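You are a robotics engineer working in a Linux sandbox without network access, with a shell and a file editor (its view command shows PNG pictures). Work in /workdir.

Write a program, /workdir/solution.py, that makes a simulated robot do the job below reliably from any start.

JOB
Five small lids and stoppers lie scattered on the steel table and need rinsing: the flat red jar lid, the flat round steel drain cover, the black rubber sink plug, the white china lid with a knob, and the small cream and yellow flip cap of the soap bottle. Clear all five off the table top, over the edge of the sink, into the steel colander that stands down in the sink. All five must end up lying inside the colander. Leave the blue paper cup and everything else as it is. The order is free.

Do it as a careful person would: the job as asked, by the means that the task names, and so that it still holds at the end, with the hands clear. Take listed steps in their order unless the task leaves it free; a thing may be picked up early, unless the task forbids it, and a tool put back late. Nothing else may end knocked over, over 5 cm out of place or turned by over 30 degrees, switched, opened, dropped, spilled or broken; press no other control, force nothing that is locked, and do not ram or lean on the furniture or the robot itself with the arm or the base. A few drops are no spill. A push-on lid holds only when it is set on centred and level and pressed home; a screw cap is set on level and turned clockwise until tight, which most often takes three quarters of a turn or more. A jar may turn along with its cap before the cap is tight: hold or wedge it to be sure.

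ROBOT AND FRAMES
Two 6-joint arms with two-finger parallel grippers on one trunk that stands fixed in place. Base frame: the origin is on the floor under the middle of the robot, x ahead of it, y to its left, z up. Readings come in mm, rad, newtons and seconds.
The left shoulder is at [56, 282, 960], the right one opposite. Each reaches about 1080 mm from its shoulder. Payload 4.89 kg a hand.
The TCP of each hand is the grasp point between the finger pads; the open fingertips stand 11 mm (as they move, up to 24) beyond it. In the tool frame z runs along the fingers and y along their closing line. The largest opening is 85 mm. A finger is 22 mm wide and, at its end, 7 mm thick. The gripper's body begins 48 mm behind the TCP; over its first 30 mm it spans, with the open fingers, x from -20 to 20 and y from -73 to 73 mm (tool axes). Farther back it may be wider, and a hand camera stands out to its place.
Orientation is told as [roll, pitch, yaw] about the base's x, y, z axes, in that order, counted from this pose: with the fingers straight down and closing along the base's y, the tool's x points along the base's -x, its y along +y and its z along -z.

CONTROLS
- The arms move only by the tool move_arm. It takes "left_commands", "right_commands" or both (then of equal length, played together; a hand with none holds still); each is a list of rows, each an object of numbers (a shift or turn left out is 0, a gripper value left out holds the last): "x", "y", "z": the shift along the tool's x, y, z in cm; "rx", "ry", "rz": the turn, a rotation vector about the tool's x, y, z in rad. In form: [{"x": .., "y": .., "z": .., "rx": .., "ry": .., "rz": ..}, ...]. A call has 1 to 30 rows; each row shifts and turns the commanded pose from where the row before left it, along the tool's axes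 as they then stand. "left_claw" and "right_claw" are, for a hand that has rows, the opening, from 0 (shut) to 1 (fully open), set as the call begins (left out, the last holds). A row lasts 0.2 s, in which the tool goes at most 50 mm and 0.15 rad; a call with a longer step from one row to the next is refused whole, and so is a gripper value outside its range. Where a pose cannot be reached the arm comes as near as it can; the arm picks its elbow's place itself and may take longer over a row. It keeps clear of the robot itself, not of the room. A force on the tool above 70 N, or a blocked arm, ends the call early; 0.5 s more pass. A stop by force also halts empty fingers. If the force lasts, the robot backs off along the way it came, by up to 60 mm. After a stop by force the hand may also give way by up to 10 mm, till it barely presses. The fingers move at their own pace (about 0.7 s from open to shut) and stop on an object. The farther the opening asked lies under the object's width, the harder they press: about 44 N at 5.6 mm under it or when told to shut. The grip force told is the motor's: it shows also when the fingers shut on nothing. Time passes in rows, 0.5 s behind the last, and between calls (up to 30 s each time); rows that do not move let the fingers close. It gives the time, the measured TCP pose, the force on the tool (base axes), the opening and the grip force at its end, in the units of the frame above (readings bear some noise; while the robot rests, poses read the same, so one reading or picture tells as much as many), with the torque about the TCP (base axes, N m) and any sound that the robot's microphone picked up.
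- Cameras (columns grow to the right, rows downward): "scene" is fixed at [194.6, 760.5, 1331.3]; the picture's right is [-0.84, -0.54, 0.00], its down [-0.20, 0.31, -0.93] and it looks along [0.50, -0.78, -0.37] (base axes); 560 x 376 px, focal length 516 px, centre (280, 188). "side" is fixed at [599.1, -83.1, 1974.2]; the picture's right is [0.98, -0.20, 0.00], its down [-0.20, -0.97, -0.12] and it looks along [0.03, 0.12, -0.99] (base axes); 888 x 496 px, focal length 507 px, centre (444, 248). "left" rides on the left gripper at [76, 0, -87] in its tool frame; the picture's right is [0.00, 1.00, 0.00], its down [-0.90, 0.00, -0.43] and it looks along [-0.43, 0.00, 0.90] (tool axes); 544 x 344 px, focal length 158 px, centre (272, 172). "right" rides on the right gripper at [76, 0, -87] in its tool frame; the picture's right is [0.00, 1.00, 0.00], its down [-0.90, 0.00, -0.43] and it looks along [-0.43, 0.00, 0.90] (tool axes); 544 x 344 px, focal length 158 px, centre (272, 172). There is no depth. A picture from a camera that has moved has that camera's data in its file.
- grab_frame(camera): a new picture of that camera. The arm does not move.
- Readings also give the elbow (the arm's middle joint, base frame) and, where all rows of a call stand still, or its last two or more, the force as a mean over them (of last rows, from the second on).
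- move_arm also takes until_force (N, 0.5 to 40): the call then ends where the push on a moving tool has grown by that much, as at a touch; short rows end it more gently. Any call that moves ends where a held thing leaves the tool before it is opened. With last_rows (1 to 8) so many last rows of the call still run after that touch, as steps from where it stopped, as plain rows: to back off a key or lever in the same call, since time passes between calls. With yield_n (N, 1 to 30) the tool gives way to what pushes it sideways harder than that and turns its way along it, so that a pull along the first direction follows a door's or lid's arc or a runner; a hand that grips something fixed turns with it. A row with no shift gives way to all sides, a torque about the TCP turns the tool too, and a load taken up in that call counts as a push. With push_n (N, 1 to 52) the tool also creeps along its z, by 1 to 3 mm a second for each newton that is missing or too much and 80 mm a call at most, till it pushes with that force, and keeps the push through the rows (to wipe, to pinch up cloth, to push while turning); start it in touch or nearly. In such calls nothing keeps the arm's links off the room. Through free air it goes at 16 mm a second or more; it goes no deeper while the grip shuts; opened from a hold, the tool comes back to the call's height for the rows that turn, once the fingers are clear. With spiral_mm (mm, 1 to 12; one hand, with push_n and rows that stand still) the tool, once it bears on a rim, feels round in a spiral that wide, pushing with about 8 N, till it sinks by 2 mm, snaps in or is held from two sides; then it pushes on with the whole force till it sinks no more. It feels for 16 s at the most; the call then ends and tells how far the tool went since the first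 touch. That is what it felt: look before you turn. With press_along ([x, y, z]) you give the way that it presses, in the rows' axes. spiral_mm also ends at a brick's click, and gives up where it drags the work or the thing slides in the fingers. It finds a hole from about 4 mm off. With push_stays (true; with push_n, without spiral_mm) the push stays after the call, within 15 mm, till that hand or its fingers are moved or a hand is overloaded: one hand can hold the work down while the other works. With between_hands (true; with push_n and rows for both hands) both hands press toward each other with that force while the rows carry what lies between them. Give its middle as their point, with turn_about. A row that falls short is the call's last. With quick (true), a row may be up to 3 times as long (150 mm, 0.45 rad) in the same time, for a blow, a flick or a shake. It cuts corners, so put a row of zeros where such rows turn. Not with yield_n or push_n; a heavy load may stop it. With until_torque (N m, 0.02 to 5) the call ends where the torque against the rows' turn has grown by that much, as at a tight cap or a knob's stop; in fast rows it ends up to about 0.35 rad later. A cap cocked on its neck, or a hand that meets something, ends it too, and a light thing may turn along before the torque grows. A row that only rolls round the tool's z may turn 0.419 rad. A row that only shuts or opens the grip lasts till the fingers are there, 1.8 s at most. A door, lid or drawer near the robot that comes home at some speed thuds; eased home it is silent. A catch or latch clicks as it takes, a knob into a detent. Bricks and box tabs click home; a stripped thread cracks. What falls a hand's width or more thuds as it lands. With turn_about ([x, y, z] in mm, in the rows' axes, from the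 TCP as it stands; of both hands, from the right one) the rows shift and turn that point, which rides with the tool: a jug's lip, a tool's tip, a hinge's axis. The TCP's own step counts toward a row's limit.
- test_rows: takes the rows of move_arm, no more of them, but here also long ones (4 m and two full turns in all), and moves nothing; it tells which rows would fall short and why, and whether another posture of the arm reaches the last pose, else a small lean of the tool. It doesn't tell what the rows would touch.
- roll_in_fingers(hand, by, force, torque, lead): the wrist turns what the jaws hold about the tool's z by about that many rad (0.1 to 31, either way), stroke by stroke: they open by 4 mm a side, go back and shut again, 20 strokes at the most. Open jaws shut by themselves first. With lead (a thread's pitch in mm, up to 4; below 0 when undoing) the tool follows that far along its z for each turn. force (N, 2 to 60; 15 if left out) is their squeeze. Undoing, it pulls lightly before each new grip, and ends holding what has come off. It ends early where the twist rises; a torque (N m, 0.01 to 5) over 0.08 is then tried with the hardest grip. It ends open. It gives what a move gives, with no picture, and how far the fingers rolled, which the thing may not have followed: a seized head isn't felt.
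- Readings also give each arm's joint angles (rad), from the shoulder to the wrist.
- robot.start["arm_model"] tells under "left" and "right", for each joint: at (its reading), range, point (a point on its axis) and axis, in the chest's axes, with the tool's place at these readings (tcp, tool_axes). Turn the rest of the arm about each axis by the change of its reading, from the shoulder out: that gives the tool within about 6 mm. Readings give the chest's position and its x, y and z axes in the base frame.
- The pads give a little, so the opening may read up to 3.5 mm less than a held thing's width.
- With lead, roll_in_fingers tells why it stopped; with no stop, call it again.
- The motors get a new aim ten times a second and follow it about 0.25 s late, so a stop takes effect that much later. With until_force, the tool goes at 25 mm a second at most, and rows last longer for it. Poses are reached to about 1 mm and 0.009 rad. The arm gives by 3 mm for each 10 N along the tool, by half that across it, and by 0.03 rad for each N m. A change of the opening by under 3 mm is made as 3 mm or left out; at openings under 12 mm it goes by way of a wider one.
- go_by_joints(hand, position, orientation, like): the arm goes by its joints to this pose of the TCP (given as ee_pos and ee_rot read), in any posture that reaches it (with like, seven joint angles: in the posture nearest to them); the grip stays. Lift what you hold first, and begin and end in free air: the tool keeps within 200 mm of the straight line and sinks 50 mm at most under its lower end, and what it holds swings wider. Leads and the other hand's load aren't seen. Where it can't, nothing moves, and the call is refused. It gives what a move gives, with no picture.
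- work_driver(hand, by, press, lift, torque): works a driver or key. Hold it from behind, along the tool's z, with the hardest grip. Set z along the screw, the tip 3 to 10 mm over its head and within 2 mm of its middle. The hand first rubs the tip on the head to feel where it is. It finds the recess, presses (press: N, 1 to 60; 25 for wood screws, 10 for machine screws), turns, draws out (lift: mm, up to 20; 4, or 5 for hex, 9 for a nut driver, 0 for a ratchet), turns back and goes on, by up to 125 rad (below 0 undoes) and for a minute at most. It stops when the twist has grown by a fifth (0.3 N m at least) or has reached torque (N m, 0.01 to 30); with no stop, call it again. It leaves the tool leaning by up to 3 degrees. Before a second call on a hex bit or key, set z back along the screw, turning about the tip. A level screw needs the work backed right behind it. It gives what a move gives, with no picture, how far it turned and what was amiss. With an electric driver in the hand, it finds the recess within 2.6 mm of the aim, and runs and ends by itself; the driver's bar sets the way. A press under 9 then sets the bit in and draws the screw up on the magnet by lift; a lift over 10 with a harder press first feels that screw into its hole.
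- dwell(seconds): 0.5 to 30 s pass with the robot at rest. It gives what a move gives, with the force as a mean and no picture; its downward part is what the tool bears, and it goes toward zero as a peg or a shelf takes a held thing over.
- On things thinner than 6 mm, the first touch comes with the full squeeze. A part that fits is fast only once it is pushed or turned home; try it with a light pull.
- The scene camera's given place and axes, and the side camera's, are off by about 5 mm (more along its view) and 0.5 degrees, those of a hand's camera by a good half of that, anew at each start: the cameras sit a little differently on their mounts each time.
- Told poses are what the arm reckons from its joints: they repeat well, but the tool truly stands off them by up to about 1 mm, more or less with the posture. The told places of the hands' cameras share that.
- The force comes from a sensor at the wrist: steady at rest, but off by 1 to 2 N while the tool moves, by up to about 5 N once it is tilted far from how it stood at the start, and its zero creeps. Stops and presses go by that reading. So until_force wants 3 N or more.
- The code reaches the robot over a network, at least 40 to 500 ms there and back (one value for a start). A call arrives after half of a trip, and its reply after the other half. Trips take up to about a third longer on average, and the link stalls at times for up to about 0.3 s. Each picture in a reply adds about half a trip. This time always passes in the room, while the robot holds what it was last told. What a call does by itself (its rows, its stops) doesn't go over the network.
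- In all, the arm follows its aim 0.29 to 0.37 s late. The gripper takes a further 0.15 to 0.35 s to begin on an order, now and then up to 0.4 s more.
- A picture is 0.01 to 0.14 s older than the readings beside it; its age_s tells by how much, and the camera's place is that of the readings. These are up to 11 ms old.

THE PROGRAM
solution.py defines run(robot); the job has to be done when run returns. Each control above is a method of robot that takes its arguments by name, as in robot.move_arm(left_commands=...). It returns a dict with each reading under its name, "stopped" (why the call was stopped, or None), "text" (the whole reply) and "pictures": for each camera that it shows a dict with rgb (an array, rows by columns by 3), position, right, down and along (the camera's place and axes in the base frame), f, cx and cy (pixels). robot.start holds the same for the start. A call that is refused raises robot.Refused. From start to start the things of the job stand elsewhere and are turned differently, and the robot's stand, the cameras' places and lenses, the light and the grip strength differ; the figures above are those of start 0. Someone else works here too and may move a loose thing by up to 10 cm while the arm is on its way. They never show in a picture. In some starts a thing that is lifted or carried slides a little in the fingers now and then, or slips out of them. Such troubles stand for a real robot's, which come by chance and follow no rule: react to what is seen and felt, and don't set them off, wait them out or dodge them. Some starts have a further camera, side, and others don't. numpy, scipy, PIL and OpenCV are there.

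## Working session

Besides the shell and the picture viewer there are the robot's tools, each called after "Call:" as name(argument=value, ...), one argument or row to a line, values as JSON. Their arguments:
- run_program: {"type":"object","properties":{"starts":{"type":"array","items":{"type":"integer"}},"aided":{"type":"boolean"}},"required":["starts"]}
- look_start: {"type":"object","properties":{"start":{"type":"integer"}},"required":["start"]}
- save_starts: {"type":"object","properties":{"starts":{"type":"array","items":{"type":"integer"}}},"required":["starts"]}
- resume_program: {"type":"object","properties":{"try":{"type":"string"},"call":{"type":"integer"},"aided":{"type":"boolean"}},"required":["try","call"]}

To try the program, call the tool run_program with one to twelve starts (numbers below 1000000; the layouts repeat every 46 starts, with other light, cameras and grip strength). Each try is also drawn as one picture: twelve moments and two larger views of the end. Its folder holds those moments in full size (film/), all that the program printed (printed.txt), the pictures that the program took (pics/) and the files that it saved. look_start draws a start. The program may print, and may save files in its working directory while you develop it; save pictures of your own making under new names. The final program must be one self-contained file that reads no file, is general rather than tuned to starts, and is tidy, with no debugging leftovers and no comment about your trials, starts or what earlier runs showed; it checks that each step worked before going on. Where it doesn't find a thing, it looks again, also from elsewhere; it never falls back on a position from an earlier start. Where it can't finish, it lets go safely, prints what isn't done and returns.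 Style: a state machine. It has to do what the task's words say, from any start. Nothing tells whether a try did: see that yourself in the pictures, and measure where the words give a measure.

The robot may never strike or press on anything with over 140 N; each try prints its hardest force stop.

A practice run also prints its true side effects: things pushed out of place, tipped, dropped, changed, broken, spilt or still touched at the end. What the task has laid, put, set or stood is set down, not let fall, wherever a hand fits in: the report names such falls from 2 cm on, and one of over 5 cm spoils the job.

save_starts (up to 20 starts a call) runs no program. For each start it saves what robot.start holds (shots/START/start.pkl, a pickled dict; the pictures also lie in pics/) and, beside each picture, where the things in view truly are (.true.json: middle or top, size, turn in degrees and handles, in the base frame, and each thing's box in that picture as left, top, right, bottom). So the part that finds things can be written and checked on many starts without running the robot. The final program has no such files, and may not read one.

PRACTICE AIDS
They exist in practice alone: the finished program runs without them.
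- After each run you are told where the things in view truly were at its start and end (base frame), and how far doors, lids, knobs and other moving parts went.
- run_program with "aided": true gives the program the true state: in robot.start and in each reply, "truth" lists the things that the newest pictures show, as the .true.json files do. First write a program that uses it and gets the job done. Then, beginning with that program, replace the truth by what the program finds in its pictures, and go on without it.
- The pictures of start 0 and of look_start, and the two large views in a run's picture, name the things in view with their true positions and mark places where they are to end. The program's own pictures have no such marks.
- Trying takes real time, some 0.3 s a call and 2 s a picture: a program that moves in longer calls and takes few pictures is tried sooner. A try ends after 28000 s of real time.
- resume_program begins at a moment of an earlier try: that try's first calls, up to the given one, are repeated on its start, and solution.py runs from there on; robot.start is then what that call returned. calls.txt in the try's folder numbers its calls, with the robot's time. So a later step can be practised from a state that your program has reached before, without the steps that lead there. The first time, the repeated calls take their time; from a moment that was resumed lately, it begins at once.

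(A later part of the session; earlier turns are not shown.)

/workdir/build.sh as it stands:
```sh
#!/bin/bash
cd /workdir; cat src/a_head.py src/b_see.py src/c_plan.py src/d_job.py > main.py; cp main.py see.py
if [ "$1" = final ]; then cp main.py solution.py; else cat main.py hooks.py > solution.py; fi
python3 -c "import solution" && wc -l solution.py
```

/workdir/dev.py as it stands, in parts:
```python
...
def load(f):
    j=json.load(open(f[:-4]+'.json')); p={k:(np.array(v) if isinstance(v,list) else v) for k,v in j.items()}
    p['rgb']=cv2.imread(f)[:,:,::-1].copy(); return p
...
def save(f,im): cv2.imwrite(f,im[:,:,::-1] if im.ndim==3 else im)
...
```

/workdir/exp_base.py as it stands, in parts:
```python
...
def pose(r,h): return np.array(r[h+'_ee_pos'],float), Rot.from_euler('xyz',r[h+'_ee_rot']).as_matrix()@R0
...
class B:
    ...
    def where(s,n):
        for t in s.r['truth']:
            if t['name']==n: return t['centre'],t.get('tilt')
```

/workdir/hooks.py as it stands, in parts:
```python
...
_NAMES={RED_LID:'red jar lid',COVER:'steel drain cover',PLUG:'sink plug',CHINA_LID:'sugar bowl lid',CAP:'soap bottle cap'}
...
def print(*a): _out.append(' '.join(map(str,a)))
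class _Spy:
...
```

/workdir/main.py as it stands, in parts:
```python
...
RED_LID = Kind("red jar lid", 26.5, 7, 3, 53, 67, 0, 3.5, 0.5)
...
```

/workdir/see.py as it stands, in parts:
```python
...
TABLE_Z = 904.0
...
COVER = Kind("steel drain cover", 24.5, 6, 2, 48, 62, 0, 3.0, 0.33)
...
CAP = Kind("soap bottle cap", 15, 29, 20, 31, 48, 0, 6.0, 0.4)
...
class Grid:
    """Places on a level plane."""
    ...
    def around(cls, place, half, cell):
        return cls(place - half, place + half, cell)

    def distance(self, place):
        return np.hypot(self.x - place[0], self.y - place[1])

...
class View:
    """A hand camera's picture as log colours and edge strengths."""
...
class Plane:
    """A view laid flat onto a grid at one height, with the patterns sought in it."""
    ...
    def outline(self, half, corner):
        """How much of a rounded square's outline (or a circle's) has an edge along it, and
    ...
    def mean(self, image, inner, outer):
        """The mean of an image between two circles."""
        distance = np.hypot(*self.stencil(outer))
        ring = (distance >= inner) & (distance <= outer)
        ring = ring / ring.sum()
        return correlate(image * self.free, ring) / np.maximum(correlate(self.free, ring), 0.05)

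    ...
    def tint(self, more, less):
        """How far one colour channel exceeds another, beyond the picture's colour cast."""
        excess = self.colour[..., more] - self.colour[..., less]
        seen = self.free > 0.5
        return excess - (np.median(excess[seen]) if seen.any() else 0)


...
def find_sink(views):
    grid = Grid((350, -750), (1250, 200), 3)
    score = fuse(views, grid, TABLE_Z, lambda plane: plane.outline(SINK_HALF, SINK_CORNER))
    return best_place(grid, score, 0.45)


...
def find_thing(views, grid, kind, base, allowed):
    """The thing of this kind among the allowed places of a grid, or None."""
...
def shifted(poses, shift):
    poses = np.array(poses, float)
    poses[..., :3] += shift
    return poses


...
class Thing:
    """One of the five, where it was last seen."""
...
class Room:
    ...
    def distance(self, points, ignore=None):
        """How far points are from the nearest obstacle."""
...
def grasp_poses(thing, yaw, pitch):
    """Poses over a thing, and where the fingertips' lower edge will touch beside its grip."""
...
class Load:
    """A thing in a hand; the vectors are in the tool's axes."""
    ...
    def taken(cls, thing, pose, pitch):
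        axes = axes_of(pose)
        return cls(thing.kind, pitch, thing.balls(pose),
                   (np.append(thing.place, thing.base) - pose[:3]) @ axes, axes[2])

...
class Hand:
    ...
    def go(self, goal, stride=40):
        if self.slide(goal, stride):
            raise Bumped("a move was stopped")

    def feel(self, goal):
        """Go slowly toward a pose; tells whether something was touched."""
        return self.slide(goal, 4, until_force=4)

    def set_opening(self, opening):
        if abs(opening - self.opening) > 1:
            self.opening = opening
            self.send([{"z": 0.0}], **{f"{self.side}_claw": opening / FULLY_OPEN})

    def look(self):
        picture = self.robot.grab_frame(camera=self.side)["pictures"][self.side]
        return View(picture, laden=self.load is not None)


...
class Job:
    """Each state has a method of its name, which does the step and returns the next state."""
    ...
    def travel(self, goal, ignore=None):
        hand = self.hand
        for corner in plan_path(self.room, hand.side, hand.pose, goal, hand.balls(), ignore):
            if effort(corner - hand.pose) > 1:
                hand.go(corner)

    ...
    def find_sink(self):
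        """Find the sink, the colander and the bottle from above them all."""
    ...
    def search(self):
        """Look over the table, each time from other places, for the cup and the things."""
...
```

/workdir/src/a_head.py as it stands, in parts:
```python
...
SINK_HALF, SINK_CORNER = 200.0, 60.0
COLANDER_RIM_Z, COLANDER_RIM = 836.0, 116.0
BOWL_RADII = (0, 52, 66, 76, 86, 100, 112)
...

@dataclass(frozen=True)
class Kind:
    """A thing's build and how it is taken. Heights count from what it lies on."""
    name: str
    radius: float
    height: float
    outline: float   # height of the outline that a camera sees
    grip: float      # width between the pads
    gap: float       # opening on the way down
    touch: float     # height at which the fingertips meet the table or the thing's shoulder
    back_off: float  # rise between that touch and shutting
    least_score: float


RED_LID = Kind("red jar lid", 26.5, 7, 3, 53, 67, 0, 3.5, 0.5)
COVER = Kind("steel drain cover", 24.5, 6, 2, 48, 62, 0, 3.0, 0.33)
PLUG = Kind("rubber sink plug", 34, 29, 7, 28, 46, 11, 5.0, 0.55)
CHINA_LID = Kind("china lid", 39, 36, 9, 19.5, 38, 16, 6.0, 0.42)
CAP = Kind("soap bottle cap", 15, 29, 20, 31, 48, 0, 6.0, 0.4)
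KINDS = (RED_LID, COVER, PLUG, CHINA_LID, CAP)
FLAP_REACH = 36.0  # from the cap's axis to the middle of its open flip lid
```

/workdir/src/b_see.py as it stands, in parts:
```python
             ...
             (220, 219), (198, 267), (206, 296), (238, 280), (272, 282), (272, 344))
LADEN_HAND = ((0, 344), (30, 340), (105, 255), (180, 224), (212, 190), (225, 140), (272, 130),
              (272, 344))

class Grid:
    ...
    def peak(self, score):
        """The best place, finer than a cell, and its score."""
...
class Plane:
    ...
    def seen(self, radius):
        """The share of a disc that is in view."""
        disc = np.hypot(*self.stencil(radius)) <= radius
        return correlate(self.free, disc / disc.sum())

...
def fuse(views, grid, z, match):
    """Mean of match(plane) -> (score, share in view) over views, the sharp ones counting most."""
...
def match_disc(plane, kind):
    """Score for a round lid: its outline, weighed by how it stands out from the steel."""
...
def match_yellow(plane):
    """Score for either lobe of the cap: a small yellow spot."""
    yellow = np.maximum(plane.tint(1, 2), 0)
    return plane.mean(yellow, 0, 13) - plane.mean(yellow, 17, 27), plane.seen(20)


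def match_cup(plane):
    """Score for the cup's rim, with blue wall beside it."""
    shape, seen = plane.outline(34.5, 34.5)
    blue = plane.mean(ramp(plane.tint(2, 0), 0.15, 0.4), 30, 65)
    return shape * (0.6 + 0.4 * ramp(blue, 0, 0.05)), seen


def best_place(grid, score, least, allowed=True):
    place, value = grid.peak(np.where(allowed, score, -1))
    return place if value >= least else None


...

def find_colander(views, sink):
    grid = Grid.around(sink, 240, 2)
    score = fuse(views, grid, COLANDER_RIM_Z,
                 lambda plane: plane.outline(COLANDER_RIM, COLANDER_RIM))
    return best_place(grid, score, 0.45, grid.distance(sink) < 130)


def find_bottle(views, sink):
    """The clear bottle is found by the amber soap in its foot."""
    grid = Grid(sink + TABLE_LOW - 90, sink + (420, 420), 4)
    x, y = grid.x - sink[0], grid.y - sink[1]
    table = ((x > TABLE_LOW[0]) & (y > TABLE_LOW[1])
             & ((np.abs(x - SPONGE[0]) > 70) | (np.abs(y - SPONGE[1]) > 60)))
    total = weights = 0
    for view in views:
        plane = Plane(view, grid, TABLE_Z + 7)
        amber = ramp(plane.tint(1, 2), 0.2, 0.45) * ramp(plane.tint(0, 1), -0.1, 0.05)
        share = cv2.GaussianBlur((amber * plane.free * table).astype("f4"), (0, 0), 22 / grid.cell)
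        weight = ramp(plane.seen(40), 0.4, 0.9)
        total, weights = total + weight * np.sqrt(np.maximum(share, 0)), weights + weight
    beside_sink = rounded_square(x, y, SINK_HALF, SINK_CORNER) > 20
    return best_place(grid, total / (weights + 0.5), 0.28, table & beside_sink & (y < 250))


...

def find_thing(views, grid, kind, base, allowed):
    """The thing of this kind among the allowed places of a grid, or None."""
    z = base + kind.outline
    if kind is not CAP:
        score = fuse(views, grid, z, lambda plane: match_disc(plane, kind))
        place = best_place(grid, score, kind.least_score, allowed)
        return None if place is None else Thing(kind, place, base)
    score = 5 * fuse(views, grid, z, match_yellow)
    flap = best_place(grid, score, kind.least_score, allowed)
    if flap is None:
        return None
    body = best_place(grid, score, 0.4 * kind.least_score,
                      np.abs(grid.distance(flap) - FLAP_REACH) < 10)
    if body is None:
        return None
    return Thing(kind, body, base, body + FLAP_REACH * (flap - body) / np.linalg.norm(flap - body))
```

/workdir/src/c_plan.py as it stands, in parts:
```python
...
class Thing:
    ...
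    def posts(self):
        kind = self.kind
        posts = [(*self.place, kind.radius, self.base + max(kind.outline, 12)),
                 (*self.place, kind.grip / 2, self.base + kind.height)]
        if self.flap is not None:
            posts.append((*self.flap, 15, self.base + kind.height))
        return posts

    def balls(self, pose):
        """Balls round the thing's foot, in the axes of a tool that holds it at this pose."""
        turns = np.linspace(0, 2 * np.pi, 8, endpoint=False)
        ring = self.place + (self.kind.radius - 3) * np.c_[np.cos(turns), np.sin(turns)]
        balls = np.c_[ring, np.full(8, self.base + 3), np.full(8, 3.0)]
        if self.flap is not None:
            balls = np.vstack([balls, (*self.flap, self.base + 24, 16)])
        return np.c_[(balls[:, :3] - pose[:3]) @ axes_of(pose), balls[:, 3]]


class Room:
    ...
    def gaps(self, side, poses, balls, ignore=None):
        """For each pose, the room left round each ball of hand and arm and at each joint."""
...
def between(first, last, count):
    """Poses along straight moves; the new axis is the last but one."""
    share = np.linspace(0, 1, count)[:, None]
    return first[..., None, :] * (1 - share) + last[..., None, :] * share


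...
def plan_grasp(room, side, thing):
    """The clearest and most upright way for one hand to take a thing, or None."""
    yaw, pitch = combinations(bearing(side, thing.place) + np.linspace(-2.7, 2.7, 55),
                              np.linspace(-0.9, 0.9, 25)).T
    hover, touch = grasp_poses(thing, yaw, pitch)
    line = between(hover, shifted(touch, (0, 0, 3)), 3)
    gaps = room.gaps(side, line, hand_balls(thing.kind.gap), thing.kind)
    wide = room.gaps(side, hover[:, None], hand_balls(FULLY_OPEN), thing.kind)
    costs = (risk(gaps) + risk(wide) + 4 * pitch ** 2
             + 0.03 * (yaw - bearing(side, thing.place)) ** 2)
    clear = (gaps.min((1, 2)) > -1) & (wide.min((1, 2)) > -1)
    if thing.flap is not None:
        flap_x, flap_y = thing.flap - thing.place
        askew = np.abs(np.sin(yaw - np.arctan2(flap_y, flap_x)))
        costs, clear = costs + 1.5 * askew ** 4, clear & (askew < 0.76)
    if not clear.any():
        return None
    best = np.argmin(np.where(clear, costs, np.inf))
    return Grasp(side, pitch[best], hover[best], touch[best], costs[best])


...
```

View /workdir/tmp/a.png

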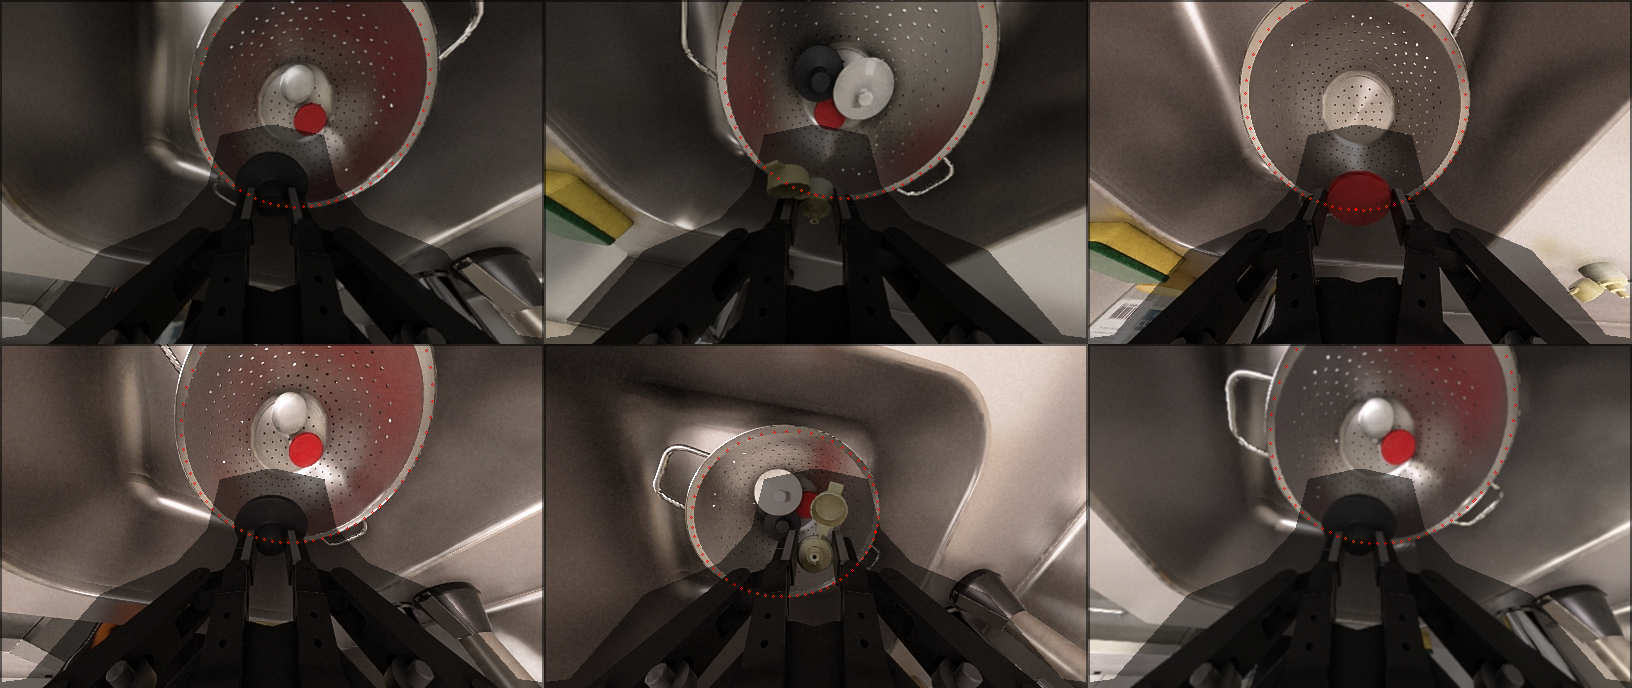

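```bash
cd /workdir && cat > t_col.py <<'EOF'
from dev import *; from see import *
import see
E=[]
for d in sorted(glob.glob('runs/009_start*')):
    for e in pickle.load(open(d+'/log.pkl','rb')):
        if e['state']=='CARRY': E.append((View(e['pic'],True),np.array(e['truth']['colander']['centre'][:2]),e['sink']))
for z in (834,837,840):
    print(z,end=': ')
    for R in np.arange(106,124,1.5):
        v=[]
        for view,c,k in E[::3]:
            g=Grid.around(c,140,1.5); p=Plane(view,g,z); s,seen=p.outline(R,R); v.append(s[g.distance(c)<4].max())
        print('%.1f:%.2f'%(R,np.mean(v)),end=' ')
    print()
EOF
python3 t_col.py
cat main.py hooks.py > solution.py; cat >> solution.py <<'EOF'
def run(robot):
    spy=_Spy(robot); job=Job(spy); spy.job=job
    try:
        job.find_sink(); job.search(); room=job.room; h=job.hand
        for pitch,back in ((0,1.5),(0,3),(0,4),(0,5),(0.07,3),(0.3,1.5),(0.3,3),(0.3,4.5),(0.55,1.5),(0.55,3)):
            th=Thing(COVER,np.array(spy.T['steel drain cover']['centre'][:2])); room.things[COVER]=th
            (hover,),(touch,)=grasp_poses(th,np.array([0.]),np.array([pitch]))
            h.set_opening(62); job.travel(hover); h.feel(touch+(touch-hover)*7/(hover[2]-touch[2])); dz=h.pose[2]-touch[2]; z0=h.pose[2]
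            h.go(shifted(h.pose,(0,0,back))); h.set_opening(0); w=h.width; r=spy.dwell(seconds=.5); F=r['left_ft_force']; at=h.pose.copy()
            h.load=Load.taken(th,h.pose,pitch); n=0
            try:
                h.go(shifted(at,(0,0,8)),12)
                for n in range(6): h.go(shifted(at,(-30*(n%2),-45*(n%2),8)),48)
                spy.dwell(seconds=5); h.go(shifted(at,(0,0,8))); t=spy.T['steel drain cover']; res='held w %.1f %s tilt %s'%(h.width,t['centre'],t['tilt']); h.feel(shifted(at,(0,0,-5)))
            except Slipped: res='SLIP at %d'%n
            h.load=None; h.set_opening(62); h.go(hover); h.look()
            print(pitch,back,'touch %.1f rise %.1f w %.1f'%(dz,at[2]-z0,w),F,res)
    finally: _b.print('\n'.join(_out))
EOF
```

```text
834: 106.0:0.34 107.5:0.44 109.0:0.52 110.5:0.60 112.0:0.69 113.5:0.66 115.0:0.61 116.5:0.60 118.0:0.61 119.5:0.59 121.0:0.55 122.5:0.47 
837: 106.0:0.44 107.5:0.52 109.0:0.60 110.5:0.69 112.0:0.66 113.5:0.59 115.0:0.62 116.5:0.61 118.0:0.58 119.5:0.55 121.0:0.46 122.5:0.37 
840: 106.0:0.52 107.5:0.61 109.0:0.67 110.5:0.64 112.0:0.60 113.5:0.63 115.0:0.59 116.5:0.56 118.0:0.54 119.5:0.45 121.0:0.35 122.5:0.25 
```

Call:
run_program(
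  starts=[4],
  aided=true,
)

```text
start 4: the program ran to its end; ended at 284 s after 202 calls; force stops 0; side effects: none; picture: runs/010_start4/film.png
truly, at the start (base frame, mm): sink plug middle [641.0, 268.0, 918.0], turned 28.0 degrees; colander middle [816.0, -215.0, 775.0], turned -149.0 degrees; sugar bowl lid middle [710.0, 473.0, 922.0], turned -19.0 degrees; soap bottle cap middle [956.0, 100.0, 918.0], turned -90.0 degrees; red jar lid middle [696.0, 130.0, 907.0], turned -90.0 degrees; steel drain cover middle [899.0, 141.0, 907.0], turned 100.0 degrees; paper cup middle [896.0, 430.0, 947.0], turned -90.0 degrees
truly, at the end (base frame, mm): sink plug middle [641.0, 268.0, 918.0], turned 28.0 degrees; colander middle [816.0, -215.0, 775.0], turned -149.0 degrees; sugar bowl lid middle [710.0, 473.0, 922.0], turned -19.0 degrees; soap bottle cap middle [956.0, 100.0, 918.0], turned -90.0 degrees; red jar lid middle [696.0, 130.0, 907.0], turned -90.0 degrees; steel drain cover middle [842.0, 53.0, 907.0], turned 101.0 degrees; soap bottle flip lid middle [956.0, 64.0, 927.0], turned to 152.0 degrees (shut 0.0, open 165.0); dish soap bottle middle [609.0, -516.0, 1029.0], turned -163.0 degrees; tap lever middle [997.0, -255.0, 1003.0], turned to 0.0 degrees (shut 0.0, open 42.0); paper cup middle [896.0, 430.0, 947.0], turned -90.0 degrees; sink overflow tube middle [1077.0, -243.0, 971.0], turned -76.0 degrees; tap temperature knob middle [1008.0, -303.0, 1003.0], turned to -0.0 degrees (shut 0.0, open 90.0); tap spout middle [982.0, -264.0, 1200.0], turned to 0.0 degrees (shut 0.0, open 140.0)
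truly, parts that move: tap spout turns from 0 (shut) to 140 (open) degrees: 0 at the start, 0 to 0 on the way, 0 at the end; tap lever turns from 0 (shut) to 42 (open) degrees: 0 at the start, 0 to 0 on the way, 0 at the end; soap bottle flip lid turns from 0 (shut) to 165 (open) degrees: 152 at the start, 152 to 152 on the way, 152 at the end; tap temperature knob turns from 0 (shut) to 90 (open) degrees: -0 at the start, -0 to -0 on the way, -0 at the end
0 1.5 touch -0.7 rise 3.1 w 47.9 [0.0, -0.3, 3.5] held w 47.9 [900.0, 141.0, 912.0] tilt 0
   STOP 52 stopped in row 2 (left hand): the held thing left the tool; the commanded pose is now the measured one
0 3 touch -0.6 rise 3.2 w 47.9 [0.4, 0.5, 0.5] SLIP at 1
   STOP 66 stopped in row 2 (left hand): the held thing left the tool; the commanded pose is now the measured one
0 4 touch -0.8 rise 4.2 w 47.9 [-0.6, -0.3, 0.2] SLIP at 3
0 5 touch -0.7 rise 5.4 w 47.9 [-0.2, 0.5, 0.8] held w 47.9 [842.0, 52.0, 915.0] tilt 0
   STOP 103 stopped in row 2 (left hand): the held thing left the tool; the commanded pose is now the measured one
0.07 3 touch -0.8 rise 3.3 w 47.9 [0.1, 0.2, -0.3] SLIP at 5
0.3 1.5 touch -0.7 rise 3.0 w 48.3 [-0.3, 0.2, 4.0] held w 47.9 [842.0, 55.0, 914.0] tilt 3
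0.3 3 touch -0.8 rise 3.6 w 47.9 [-0.4, 0.0, 0.5] held w 47.9 [842.0, 54.0, 915.0] tilt 0
0.3 4.5 touch -0.4 rise 4.7 w 47.9 [-0.6, -0.1, 0.0] held w 47.9 [842.0, 54.0, 916.0] tilt 1
0.55 1.5 touch -0.7 rise 2.6 w 47.9 [-0.2, -0.3, 3.3] held w 47.9 [841.0, 54.0, 916.0] tilt 0
0.55 3 touch -0.9 rise 3.4 w 47.9 [-0.8, -0.8, 1.0] held w 47.9 [843.0, 53.0, 915.0] tilt 0
```

```bash
cd /workdir && cat main.py hooks.py > solution.py; cat >> solution.py <<'EOF'
def run(robot):
    spy=_Spy(robot); job=Job(spy); spy.job=job
    try:
        job.find_sink(); job.search(); room=job.room; h=job.hand
        for kind,pitch,back in ((RED_LID,0,3.5),(COVER,0,3),(COVER,0,1.5),(COVER,0.25,2.5),(COVER,0,3)):
          out=''
          for rep in range(4):
            th=Thing(kind,np.array(spy.T[_NAMES[kind]]['centre'][:2])); room.things[kind]=th
            (hover,),(touch,)=grasp_poses(th,np.array([0.]),np.array([pitch]))
            h.set_opening(kind.gap); job.travel(hover); h.feel(touch+(touch-hover)*7/(hover[2]-touch[2]))
            h.go(shifted(h.pose,(0,0,back))); h.set_opening(0); at=h.pose.copy(); t0=spy.clock
            h.load=Load.taken(th,h.pose,pitch); n=0
            try:
                h.go(shifted(at,(0,0,10)),12)
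                for n in range(8): h.go(shifted(at,(-10*(n%2),(45 if n%4==1 else -45)*(n%2),10)),48)
                h.go(shifted(at,(0,0,10))); t=spy.T[_NAMES[kind]]; out+=' held(w%.1f t%s)'%(h.width,t['tilt']); h.feel(shifted(at,(0,0,-5)))
            except Slipped: out+=' SLIP(%d %.0fs)'%(n,spy.clock-t0)
            h.load=None; h.set_opening(kind.gap); h.go(hover); h.look()
          print(kind.name,pitch,back,out)
    finally: _b.print('\n'.join(o for o in _out if 'STOP' not in o))
EOF
```

```text
(no output)
```

Call:
run_program(
  starts=[4,12,15],
  aided=true,
)

```text
start 4: the program ran to its end; ended at 487 s after 380 calls; force stops 0; side effects: none; picture: runs/011_start4/film.png
truly, at the start (base frame, mm): sink plug middle [641.0, 268.0, 918.0], turned 28.0 degrees; colander middle [816.0, -215.0, 775.0], turned -149.0 degrees; sugar bowl lid middle [710.0, 473.0, 922.0], turned -19.0 degrees; soap bottle cap middle [956.0, 100.0, 918.0], turned -90.0 degrees; red jar lid middle [696.0, 130.0, 907.0], turned -90.0 degrees; steel drain cover middle [899.0, 141.0, 907.0], turned 100.0 degrees; paper cup middle [896.0, 430.0, 947.0], turned -90.0 degrees
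truly, at the end (base frame, mm): sink plug middle [641.0, 268.0, 918.0], turned 28.0 degrees; colander middle [816.0, -215.0, 775.0], turned -149.0 degrees; sugar bowl lid middle [710.0, 473.0, 922.0], turned -19.0 degrees; soap bottle cap middle [956.0, 100.0, 918.0], turned -90.0 degrees; red jar lid middle [695.0, 130.0, 907.0], turned -79.0 degrees; steel drain cover middle [876.0, 246.0, 907.0], turned 101.0 degrees; paper cup middle [896.0, 430.0, 947.0], turned -90.0 degrees; soap bottle flip lid middle [956.0, 64.0, 927.0], turned to 152.0 degrees (shut 0.0, open 165.0); dish soap bottle middle [609.0, -516.0, 1029.0], turned -163.0 degrees; dish brush middle [1040.0, 630.0, 924.0], turned -90.0 degrees
truly, parts that move: tap spout turns from 0 (shut) to 140 (open) degrees: 0 at the start, 0 to 0 on the way, 0 at the end; tap lever turns from 0 (shut) to 42 (open) degrees: 0 at the start, 0 to 0 on the way, 0 at the end; soap bottle flip lid turns from 0 (shut) to 165 (open) degrees: 152 at the start, 152 to 152 on the way, 152 at the end; tap temperature knob turns from 0 (shut) to 90 (open) degrees: -0 at the start, -0 to -0 on the way, -0 at the end
red jar lid 0 3.5  held(w53.2 t0) held(w52.8 t0) held(w52.8 t0) held(w52.1 t0)
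steel drain cover 0 3  SLIP(5 9s) held(w47.9 t0) held(w47.9 t0) held(w47.9 t0)
steel drain cover 0 1.5  held(w47.9 t0) SLIP(4 8s) SLIP(1 4s) held(w47.9 t0)
steel drain cover 0.25 2.5  held(w47.9 t4) held(w47.9 t0) held(w47.9 t0) held(w47.9 t2)
steel drain cover 0 3  SLIP(6 11s) SLIP(4 10s) held(w47.9 t1) held(w47.9 t1)

start 12: the program ran to its end; ended at 483 s after 398 calls; force stops 0; side effects: none; picture: runs/011_start12/film.png
truly, at the start (base frame, mm): sink plug middle [892.0, 223.0, 918.0], turned 3.0 degrees; colander middle [776.0, -292.0, 775.0], turned -53.0 degrees; sugar bowl lid middle [690.0, 68.0, 922.0], turned -137.0 degrees; soap bottle cap middle [819.0, 50.0, 918.0], turned -90.0 degrees; red jar lid middle [559.0, 80.0, 907.0], turned -90.0 degrees; steel drain cover middle [706.0, 188.0, 907.0], turned 98.0 degrees; paper cup middle [759.0, 380.0, 947.0], turned -90.0 degrees
truly, at the end (base frame, mm): sink plug middle [892.0, 223.0, 918.0], turned 3.0 degrees; colander middle [776.0, -292.0, 775.0], turned -53.0 degrees; sugar bowl lid middle [690.0, 68.0, 922.0], turned -137.0 degrees; soap bottle cap middle [819.0, 50.0, 918.0], turned -90.0 degrees; red jar lid middle [559.0, 78.0, 907.0], turned -77.0 degrees; steel drain cover middle [697.0, 247.0, 907.0], turned 101.0 degrees; paper cup middle [759.0, 380.0, 947.0], turned -90.0 degrees; soap bottle flip lid middle [819.0, 14.0, 927.0], turned to 152.0 degrees (shut 0.0, open 165.0); dish soap bottle middle [639.0, -527.0, 1029.0], turned 22.0 degrees
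truly, parts that move: soap bottle flip lid turns from 0 (shut) to 165 (open) degrees: 152 at the start, 152 to 152 on the way, 152 at the end; tap spout turns from 0 (shut) to 140 (open) degrees: 0 at the start, 0 to 0 on the way, 0 at the end; tap lever turns from 0 (shut) to 42 (open) degrees: 0 at the start, 0 to 0 on the way, 0 at the end; tap temperature knob turns from 0 (shut) to 90 (open) degrees: -0 at the start, -0 to -0 on the way, -0 at the end
red jar lid 0 3.5  held(w51.9 t1) held(w51.9 t0) held(w51.7 t0) held(w51.7 t0)
steel drain cover 0 3  held(w48.4 t0) held(w48.4 t1) held(w48.4 t0) held(w48.4 t0)
steel drain cover 0 1.5  held(w48.4 t0) held(w48.4 t0) held(w48.4 t0) held(w48.0 t0)
steel drain cover 0.25 2.5  held(w48.0 t0) held(w48.0 t1) held(w48.0 t0) held(w48.0 t0)
steel drain cover 0 3  SLIP(7 10s) held(w48.0 t0) SLIP(5 9s) held(w48.0 t0)

start 15: the program ran to its end; ended at 448 s after 387 calls; force stops 0; side effects: none; picture: runs/011_start15/film.png
truly, at the start (base frame, mm): sink plug middle [846.0, 298.0, 918.0], turned 135.0 degrees; colander middle [791.0, -265.0, 775.0], turned -136.0 degrees; sugar bowl lid middle [513.0, 205.0, 922.0], turned 98.0 degrees; soap bottle cap middle [783.0, 50.0, 918.0], turned -90.0 degrees; red jar lid middle [523.0, 80.0, 907.0], turned -90.0 degrees; steel drain cover middle [679.0, 95.0, 907.0], turned -51.0 degrees; paper cup middle [723.0, 380.0, 947.0], turned -90.0 degrees; soap bottle flip lid middle [783.0, 14.0, 927.0], turned to 152.0 degrees (shut 0.0, open 165.0); tap spout middle [932.0, -314.0, 1200.0], turned to 0.0 degrees (shut 0.0, open 140.0)
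truly, at the end (base frame, mm): sink plug middle [846.0, 298.0, 918.0], turned 135.0 degrees; colander middle [791.0, -265.0, 775.0], turned -136.0 degrees; sugar bowl lid middle [513.0, 205.0, 922.0], turned 98.0 degrees; soap bottle cap middle [783.0, 50.0, 918.0], turned -90.0 degrees; red jar lid middle [524.0, 80.0, 907.0], turned -100.0 degrees; steel drain cover middle [668.0, 53.0, 907.0], turned -56.0 degrees; soap bottle flip lid middle [783.0, 14.0, 927.0], turned to 152.0 degrees (shut 0.0, open 165.0); paper cup middle [723.0, 380.0, 947.0], turned -90.0 degrees; dish soap bottle middle [730.0, -544.0, 1029.0], turned 85.0 degrees
truly, parts that move: soap bottle flip lid turns from 0 (shut) to 165 (open) degrees: 152 at the start, 152 to 152 on the way, 152 at the end; tap spout turns from 0 (shut) to 140 (open) degrees: 0 at the start, 0 to 0 on the way, 0 at the end; tap lever turns from 0 (shut) to 42 (open) degrees: 0 at the start, 0 to 0 on the way, 0 at the end; tap temperature knob turns from 0 (shut) to 90 (open) degrees: -0 at the start, -0 to -0 on the way, -0 at the end
red jar lid 0 3.5  held(w53.1 t0) held(w53.1 t0) held(w52.5 t0) held(w52.5 t0)
steel drain cover 0 3  held(w48.8 t0) held(w47.9 t0) SLIP(4 8s) held(w47.9 t0)
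steel drain cover 0 1.5  held(w47.9 t1) SLIP(7 9s) held(w48.5 t0) held(w48.5 t0)
steel drain cover 0.25 2.5  held(w47.9 t0) held(w47.9 t0) held(w47.9 t1) held(w47.9 t0)
steel drain cover 0 3  SLIP(4 8s) held(w48.5 t0) held(w47.9 t0) held(w47.9 t1)
```

```bash
cd /workdir
cat > t_v.py <<'EOF'
from dev import *; from see import *
import sys
ims=[]
for i in (0,1,2,3,4):
    for e in pickle.load(open(f'runs/009_start{i}/log.pkl','rb')):
        if e['state'] in('APPROACH',) and e['kind']==CAP.name:
            c=np.array(e['truth']['soap bottle cap']['centre'][:2]); g=Grid.around(c,60,.6)
            v=View(e['pic']); p=Plane(v,g,924); a=np.clip(np.exp(p.colour)-20,0,255).astype('u1').copy()
            G=Grid.around(c,190,1.25); t=find_thing([v],G,CAP,TABLE_Z,G.distance(c)<135)
            for q,col in ((c,(0,255,0)),(t.place,(255,0,0)),(t.flap,(0,0,255))): cv2.circle(a,tuple(int(x) for x in ((q-c+60)/.6)[::-1]),3,col,-1)
            y=np.dstack([np.clip(p.tint(1,2)*400,0,255)]*3).astype('u1')
            ims.append(np.vstack([e['pic']['rgb'][60:260,172:372],a,y]))
save('tmp/a.png',np.hstack(ims[:9]))
EOF
python3 t_v.py
```

```text
(no output)
```

View /workdir/tmp/a.png

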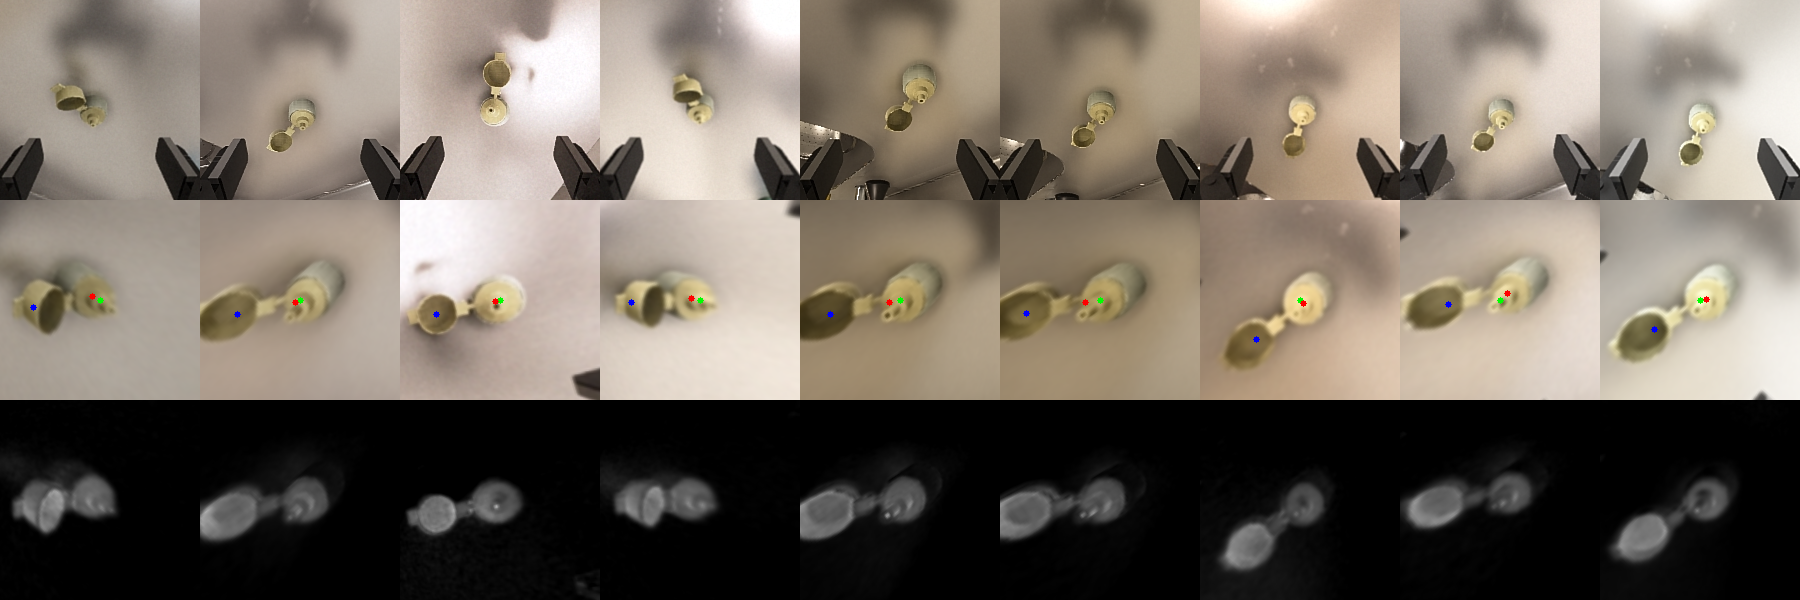

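```bash
cd /workdir && python3 - <<'EOF'
s=open('src/a_head.py').read()
s=s.replace("COLANDER_RIM_Z, COLANDER_RIM = 836.0, 116.0","RIM_Z, RIM_EDGES = 837.0, (111.0, 117.5)")
a=s.index('@dataclass(frozen=True)')
s=s[:a]+'''@dataclass(frozen=True)
class Kind:
    """A thing's build and how it is taken. Heights count from what it lies on."""
    name: str
    radius: float
    height: float
    outline: float          # height of the outline that a camera sees
    least_score: float      # for a sighting to count
    grip: float             # width between the pads
    gap: float              # opening on the way down
    back_off: float         # rise between the fingertips' touch and shutting
    touch: float = 0        # height of that touch: the table, or the shoulder round a knob
    slack: float = 5        # how far the width in the grip may differ
    least_pitch: float = 0  # a thin rim holds only between leaning fingers


RED_LID = Kind("red jar lid", 26.5, 7, 3, 0.5, grip=53, gap=67, back_off=3.5)
COVER = Kind("steel drain cover", 24.5, 6, 2, 0.33, grip=48, gap=62, back_off=2.7, least_pitch=0.22)
PLUG = Kind("rubber sink plug", 34, 29, 7, 0.55, grip=24, gap=44, back_off=4, touch=10)
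CHINA_LID = Kind("china lid", 39, 36, 9, 0.42, grip=19.5, gap=38, back_off=5.5, touch=15)
CAP = Kind("soap bottle cap", 15, 29, 20, 0.4, grip=29, gap=48, back_off=6, slack=10)
KINDS = (RED_LID, COVER, PLUG, CHINA_LID, CAP)
FLAP_REACH, FLAP_HEIGHT = 36.0, 28.0  # the middle of the cap's open flip lid

'''
open('src/a_head.py','w').write(s)

s=open('src/b_see.py').read()
s=s.replace("LADEN_HAND = ((0, 344), (30, 340), (105, 255), (180, 224), (212, 190), (225, 140), (272, 130),\n              (272, 344))","LADEN_HAND = ((0, 344), (40, 340), (135, 262), (200, 228), (226, 192), (238, 160), (272, 152),\n              (272, 344))")
a=s.index('def find_colander'); b=s.index('def find_bottle')
s=s[:a]+'''def find_colander(views, sink):
    grid = Grid.around(sink, 240, 2)
    return best_place(grid, fuse(views, grid, RIM_Z, match_rim), 0.42, grid.distance(sink) < 120)


'''+s[b:]
s=s.replace('''def match_cup(plane):''','''def match_rim(plane):
    """Score for both edges of the colander's rim, of which half in view is enough."""
    (inner, seen), (outer, _) = (plane.outline(radius, radius) for radius in RIM_EDGES)
    return (inner + outer) / 2 / np.clip(seen / 0.6, 0.75, 1), seen + 0.3


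def match_cup(plane):''')
a=s.index('def find_thing')
s=s[:a]+'''def find_thing(views, grid, kind, base, allowed, doubt=0.0):
    """The thing of this kind among the allowed places of a grid, or None."""
    least = kind.least_score + doubt
    if kind is not CAP:
        score = fuse(views, grid, base + kind.outline, lambda plane: match_disc(plane, kind))
        place = best_place(grid, score, least, allowed)
        return None if place is None else Thing(kind, place, base)
    # The hollow flip lid looks a deeper yellow than the cap's top.
    flap = best_place(grid, fuse(views, grid, base + FLAP_HEIGHT, match_yellow), least, allowed)
    if flap is None:
        return None
    body = best_place(grid, fuse(views, grid, base + kind.outline, match_yellow), 0.4 * least,
                      np.abs(grid.distance(flap) - FLAP_REACH) < 13)
    if body is None:
        return None
    return Thing(kind, body, base, body + FLAP_REACH * (flap - body) / np.linalg.norm(flap - body))

'''
s=s.replace("return plane.mean(yellow, 0, 13) - plane.mean(yellow, 17, 27), plane.seen(20)","return 5 * (plane.mean(yellow, 0, 13) - plane.mean(yellow, 17, 27)), plane.seen(20)")
open('src/b_see.py','w').write(s)

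s=open('src/c_plan.py').read()
s=s.replace("posts.append((*self.flap, 15, self.base + kind.height))\n        return posts\n","""posts.append((*self.flap, 16, self.base + kind.height + 8))
        return posts

    def shift_from(self, other):
        shift = np.linalg.norm(self.place - other.place)
        return shift if self.flap is None else max(shift, np.linalg.norm(self.flap - other.flap) / 2)
""")
s=s.replace("(*self.flap, self.base + 24, 16)","(*self.flap, self.base + FLAP_HEIGHT, 16)")
s=s.replace("    line = between(hover, shifted(touch, (0, 0, 3)), 3)","    line = between(hover, shifted(touch, (0, 0, 3)), 4)")
s=s.replace("    clear = (gaps.min((1, 2)) > -1) & (wide.min((1, 2)) > -1)","    clear = ((gaps.min((1, 2)) > -1) & (wide.min((1, 2)) > -1)\n             & (np.abs(pitch) >= thing.kind.least_pitch))")
s=s.replace("costs + 1.5 * askew ** 4, clear & (askew < 0.76)","costs + 3 * askew ** 4, clear & (askew < 0.76)")
open('src/c_plan.py','w').write(s)
EOF
./build.sh
cat > t_col.py <<'EOF'
from dev import *; from see import *
for d in sorted(glob.glob('runs/009_start*')):
    out=''; o2=''
    L=pickle.load(open(d+'/log.pkl','rb'))
    def rep(V,e):
        k=L[-1]['sink']; g=Grid.around(k,240,2); c=np.array(e['truth']['colander']['centre'][:2])
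        s=fuse(V,g,837,match_rim); near=g.distance(c)<16; q,val=g.peak(np.where(near,s,-1)); q2,v2=g.peak(np.where(~near&(g.distance(k)<120),s,-1))
        return ' | %.2f/%.2f %s'%(val,v2,np.round(q-c))
    out+=rep([View(e['pic']) for e in L[:5]],L[4])
    for e in L:
        if e['state']=='CARRY': out+=rep([View(e['pic'],True)],e)
        if e['state']=='APPROACH' and e['kind']==CAP.name:
            c=np.array(e['truth']['soap bottle cap']['centre'][:2]); G=Grid.around(c,190,1.25); t=find_thing([View(e['pic'])],G,CAP,TABLE_Z,G.distance(c)<135)
            o2+=' cap%s %.0f/%.0f'%(np.round(t.place-c),np.degrees(np.arctan2(*(t.flap-t.place)[::-1])),e['truth']['soap bottle cap']['yaw'])
    print(d[-2:],out,o2)
EOF
python3 t_col.py
```

```text
1117 solution.py
t0  | 0.72/0.51 [-3. -3.] | 0.58/0.37 [-5.  0.] | 0.56/0.39 [ 4. -3.] | 0.53/0.39 [-3.  5.] | 0.54/0.35 [-3. -3.] | 0.54/0.35 [-3. -1.]  cap[-2. -4.] -90/-90
t1  | 0.70/0.53 [-6. -0.] | 0.59/0.36 [-4. -0.] | 0.62/0.36 [ 1. -2.] | 0.51/0.41 [-4.  2.] | 0.62/0.28 [-4. -0.] | 0.49/0.32 [-3.  3.]  cap[0. 3.] -85/-90 cap[ 1. -3.] -78/-84
t2  | 0.74/0.57 [-4.  3.] | 0.69/0.43 [-1. -1.] | 0.65/0.40 [ 2. -0.] | 0.59/0.40 [-1.  2.] | 0.71/0.34 [-2.  1.] | 0.61/0.36 [-1. -1.]  cap[-1. -5.] -91/-90
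t3  | 0.67/0.54 [4. 2.] | 0.56/0.37 [1. 1.] | 0.56/0.44 [ 7. -1.] | 0.57/0.40 [4. 5.] | 0.56/0.39 [2. 1.] | 0.54/0.42 [ 6. -5.]  cap[0. 2.] -85/-90 cap[0. 1.] -85/-90 cap[2. 2.] -55/-56
t4  | 0.78/0.59 [-1.  2.] | 0.69/0.40 [-2.  3.] | 0.63/0.36 [-1. -1.] | 0.69/0.41 [-2.  3.] | 0.65/0.40 [-2.  3.] | 0.61/0.37 [-3.  0.]  cap[-4.  6.] -86/-90 cap[-1.  4.] -62/-64
t5  | 0.72/0.59 [ 2. -3.] | 0.63/0.31 [3. 1.] | 0.69/0.35 [ 3. -1.] 
t6  | 0.74/0.56 [ 0. -1.] | 0.61/0.36 [ 2. -1.] | 0.61/0.35 [-3.  2.] | 0.65/0.45 [ 1. -1.] | 0.59/0.37 [ 3. -2.] | 0.66/0.34 [ 2. -0.]  cap[-1. -0.] -91/-90
t7  | 0.74/0.63 [ 4. -2.] | 0.65/0.33 [ 3. -1.] | 0.67/0.44 [-2.  2.] | 0.70/0.37 [2. 1.] | 0.65/0.33 [2. 1.] | 0.69/0.38 [-0.  2.]  cap[-1. -1.] -91/-90
```

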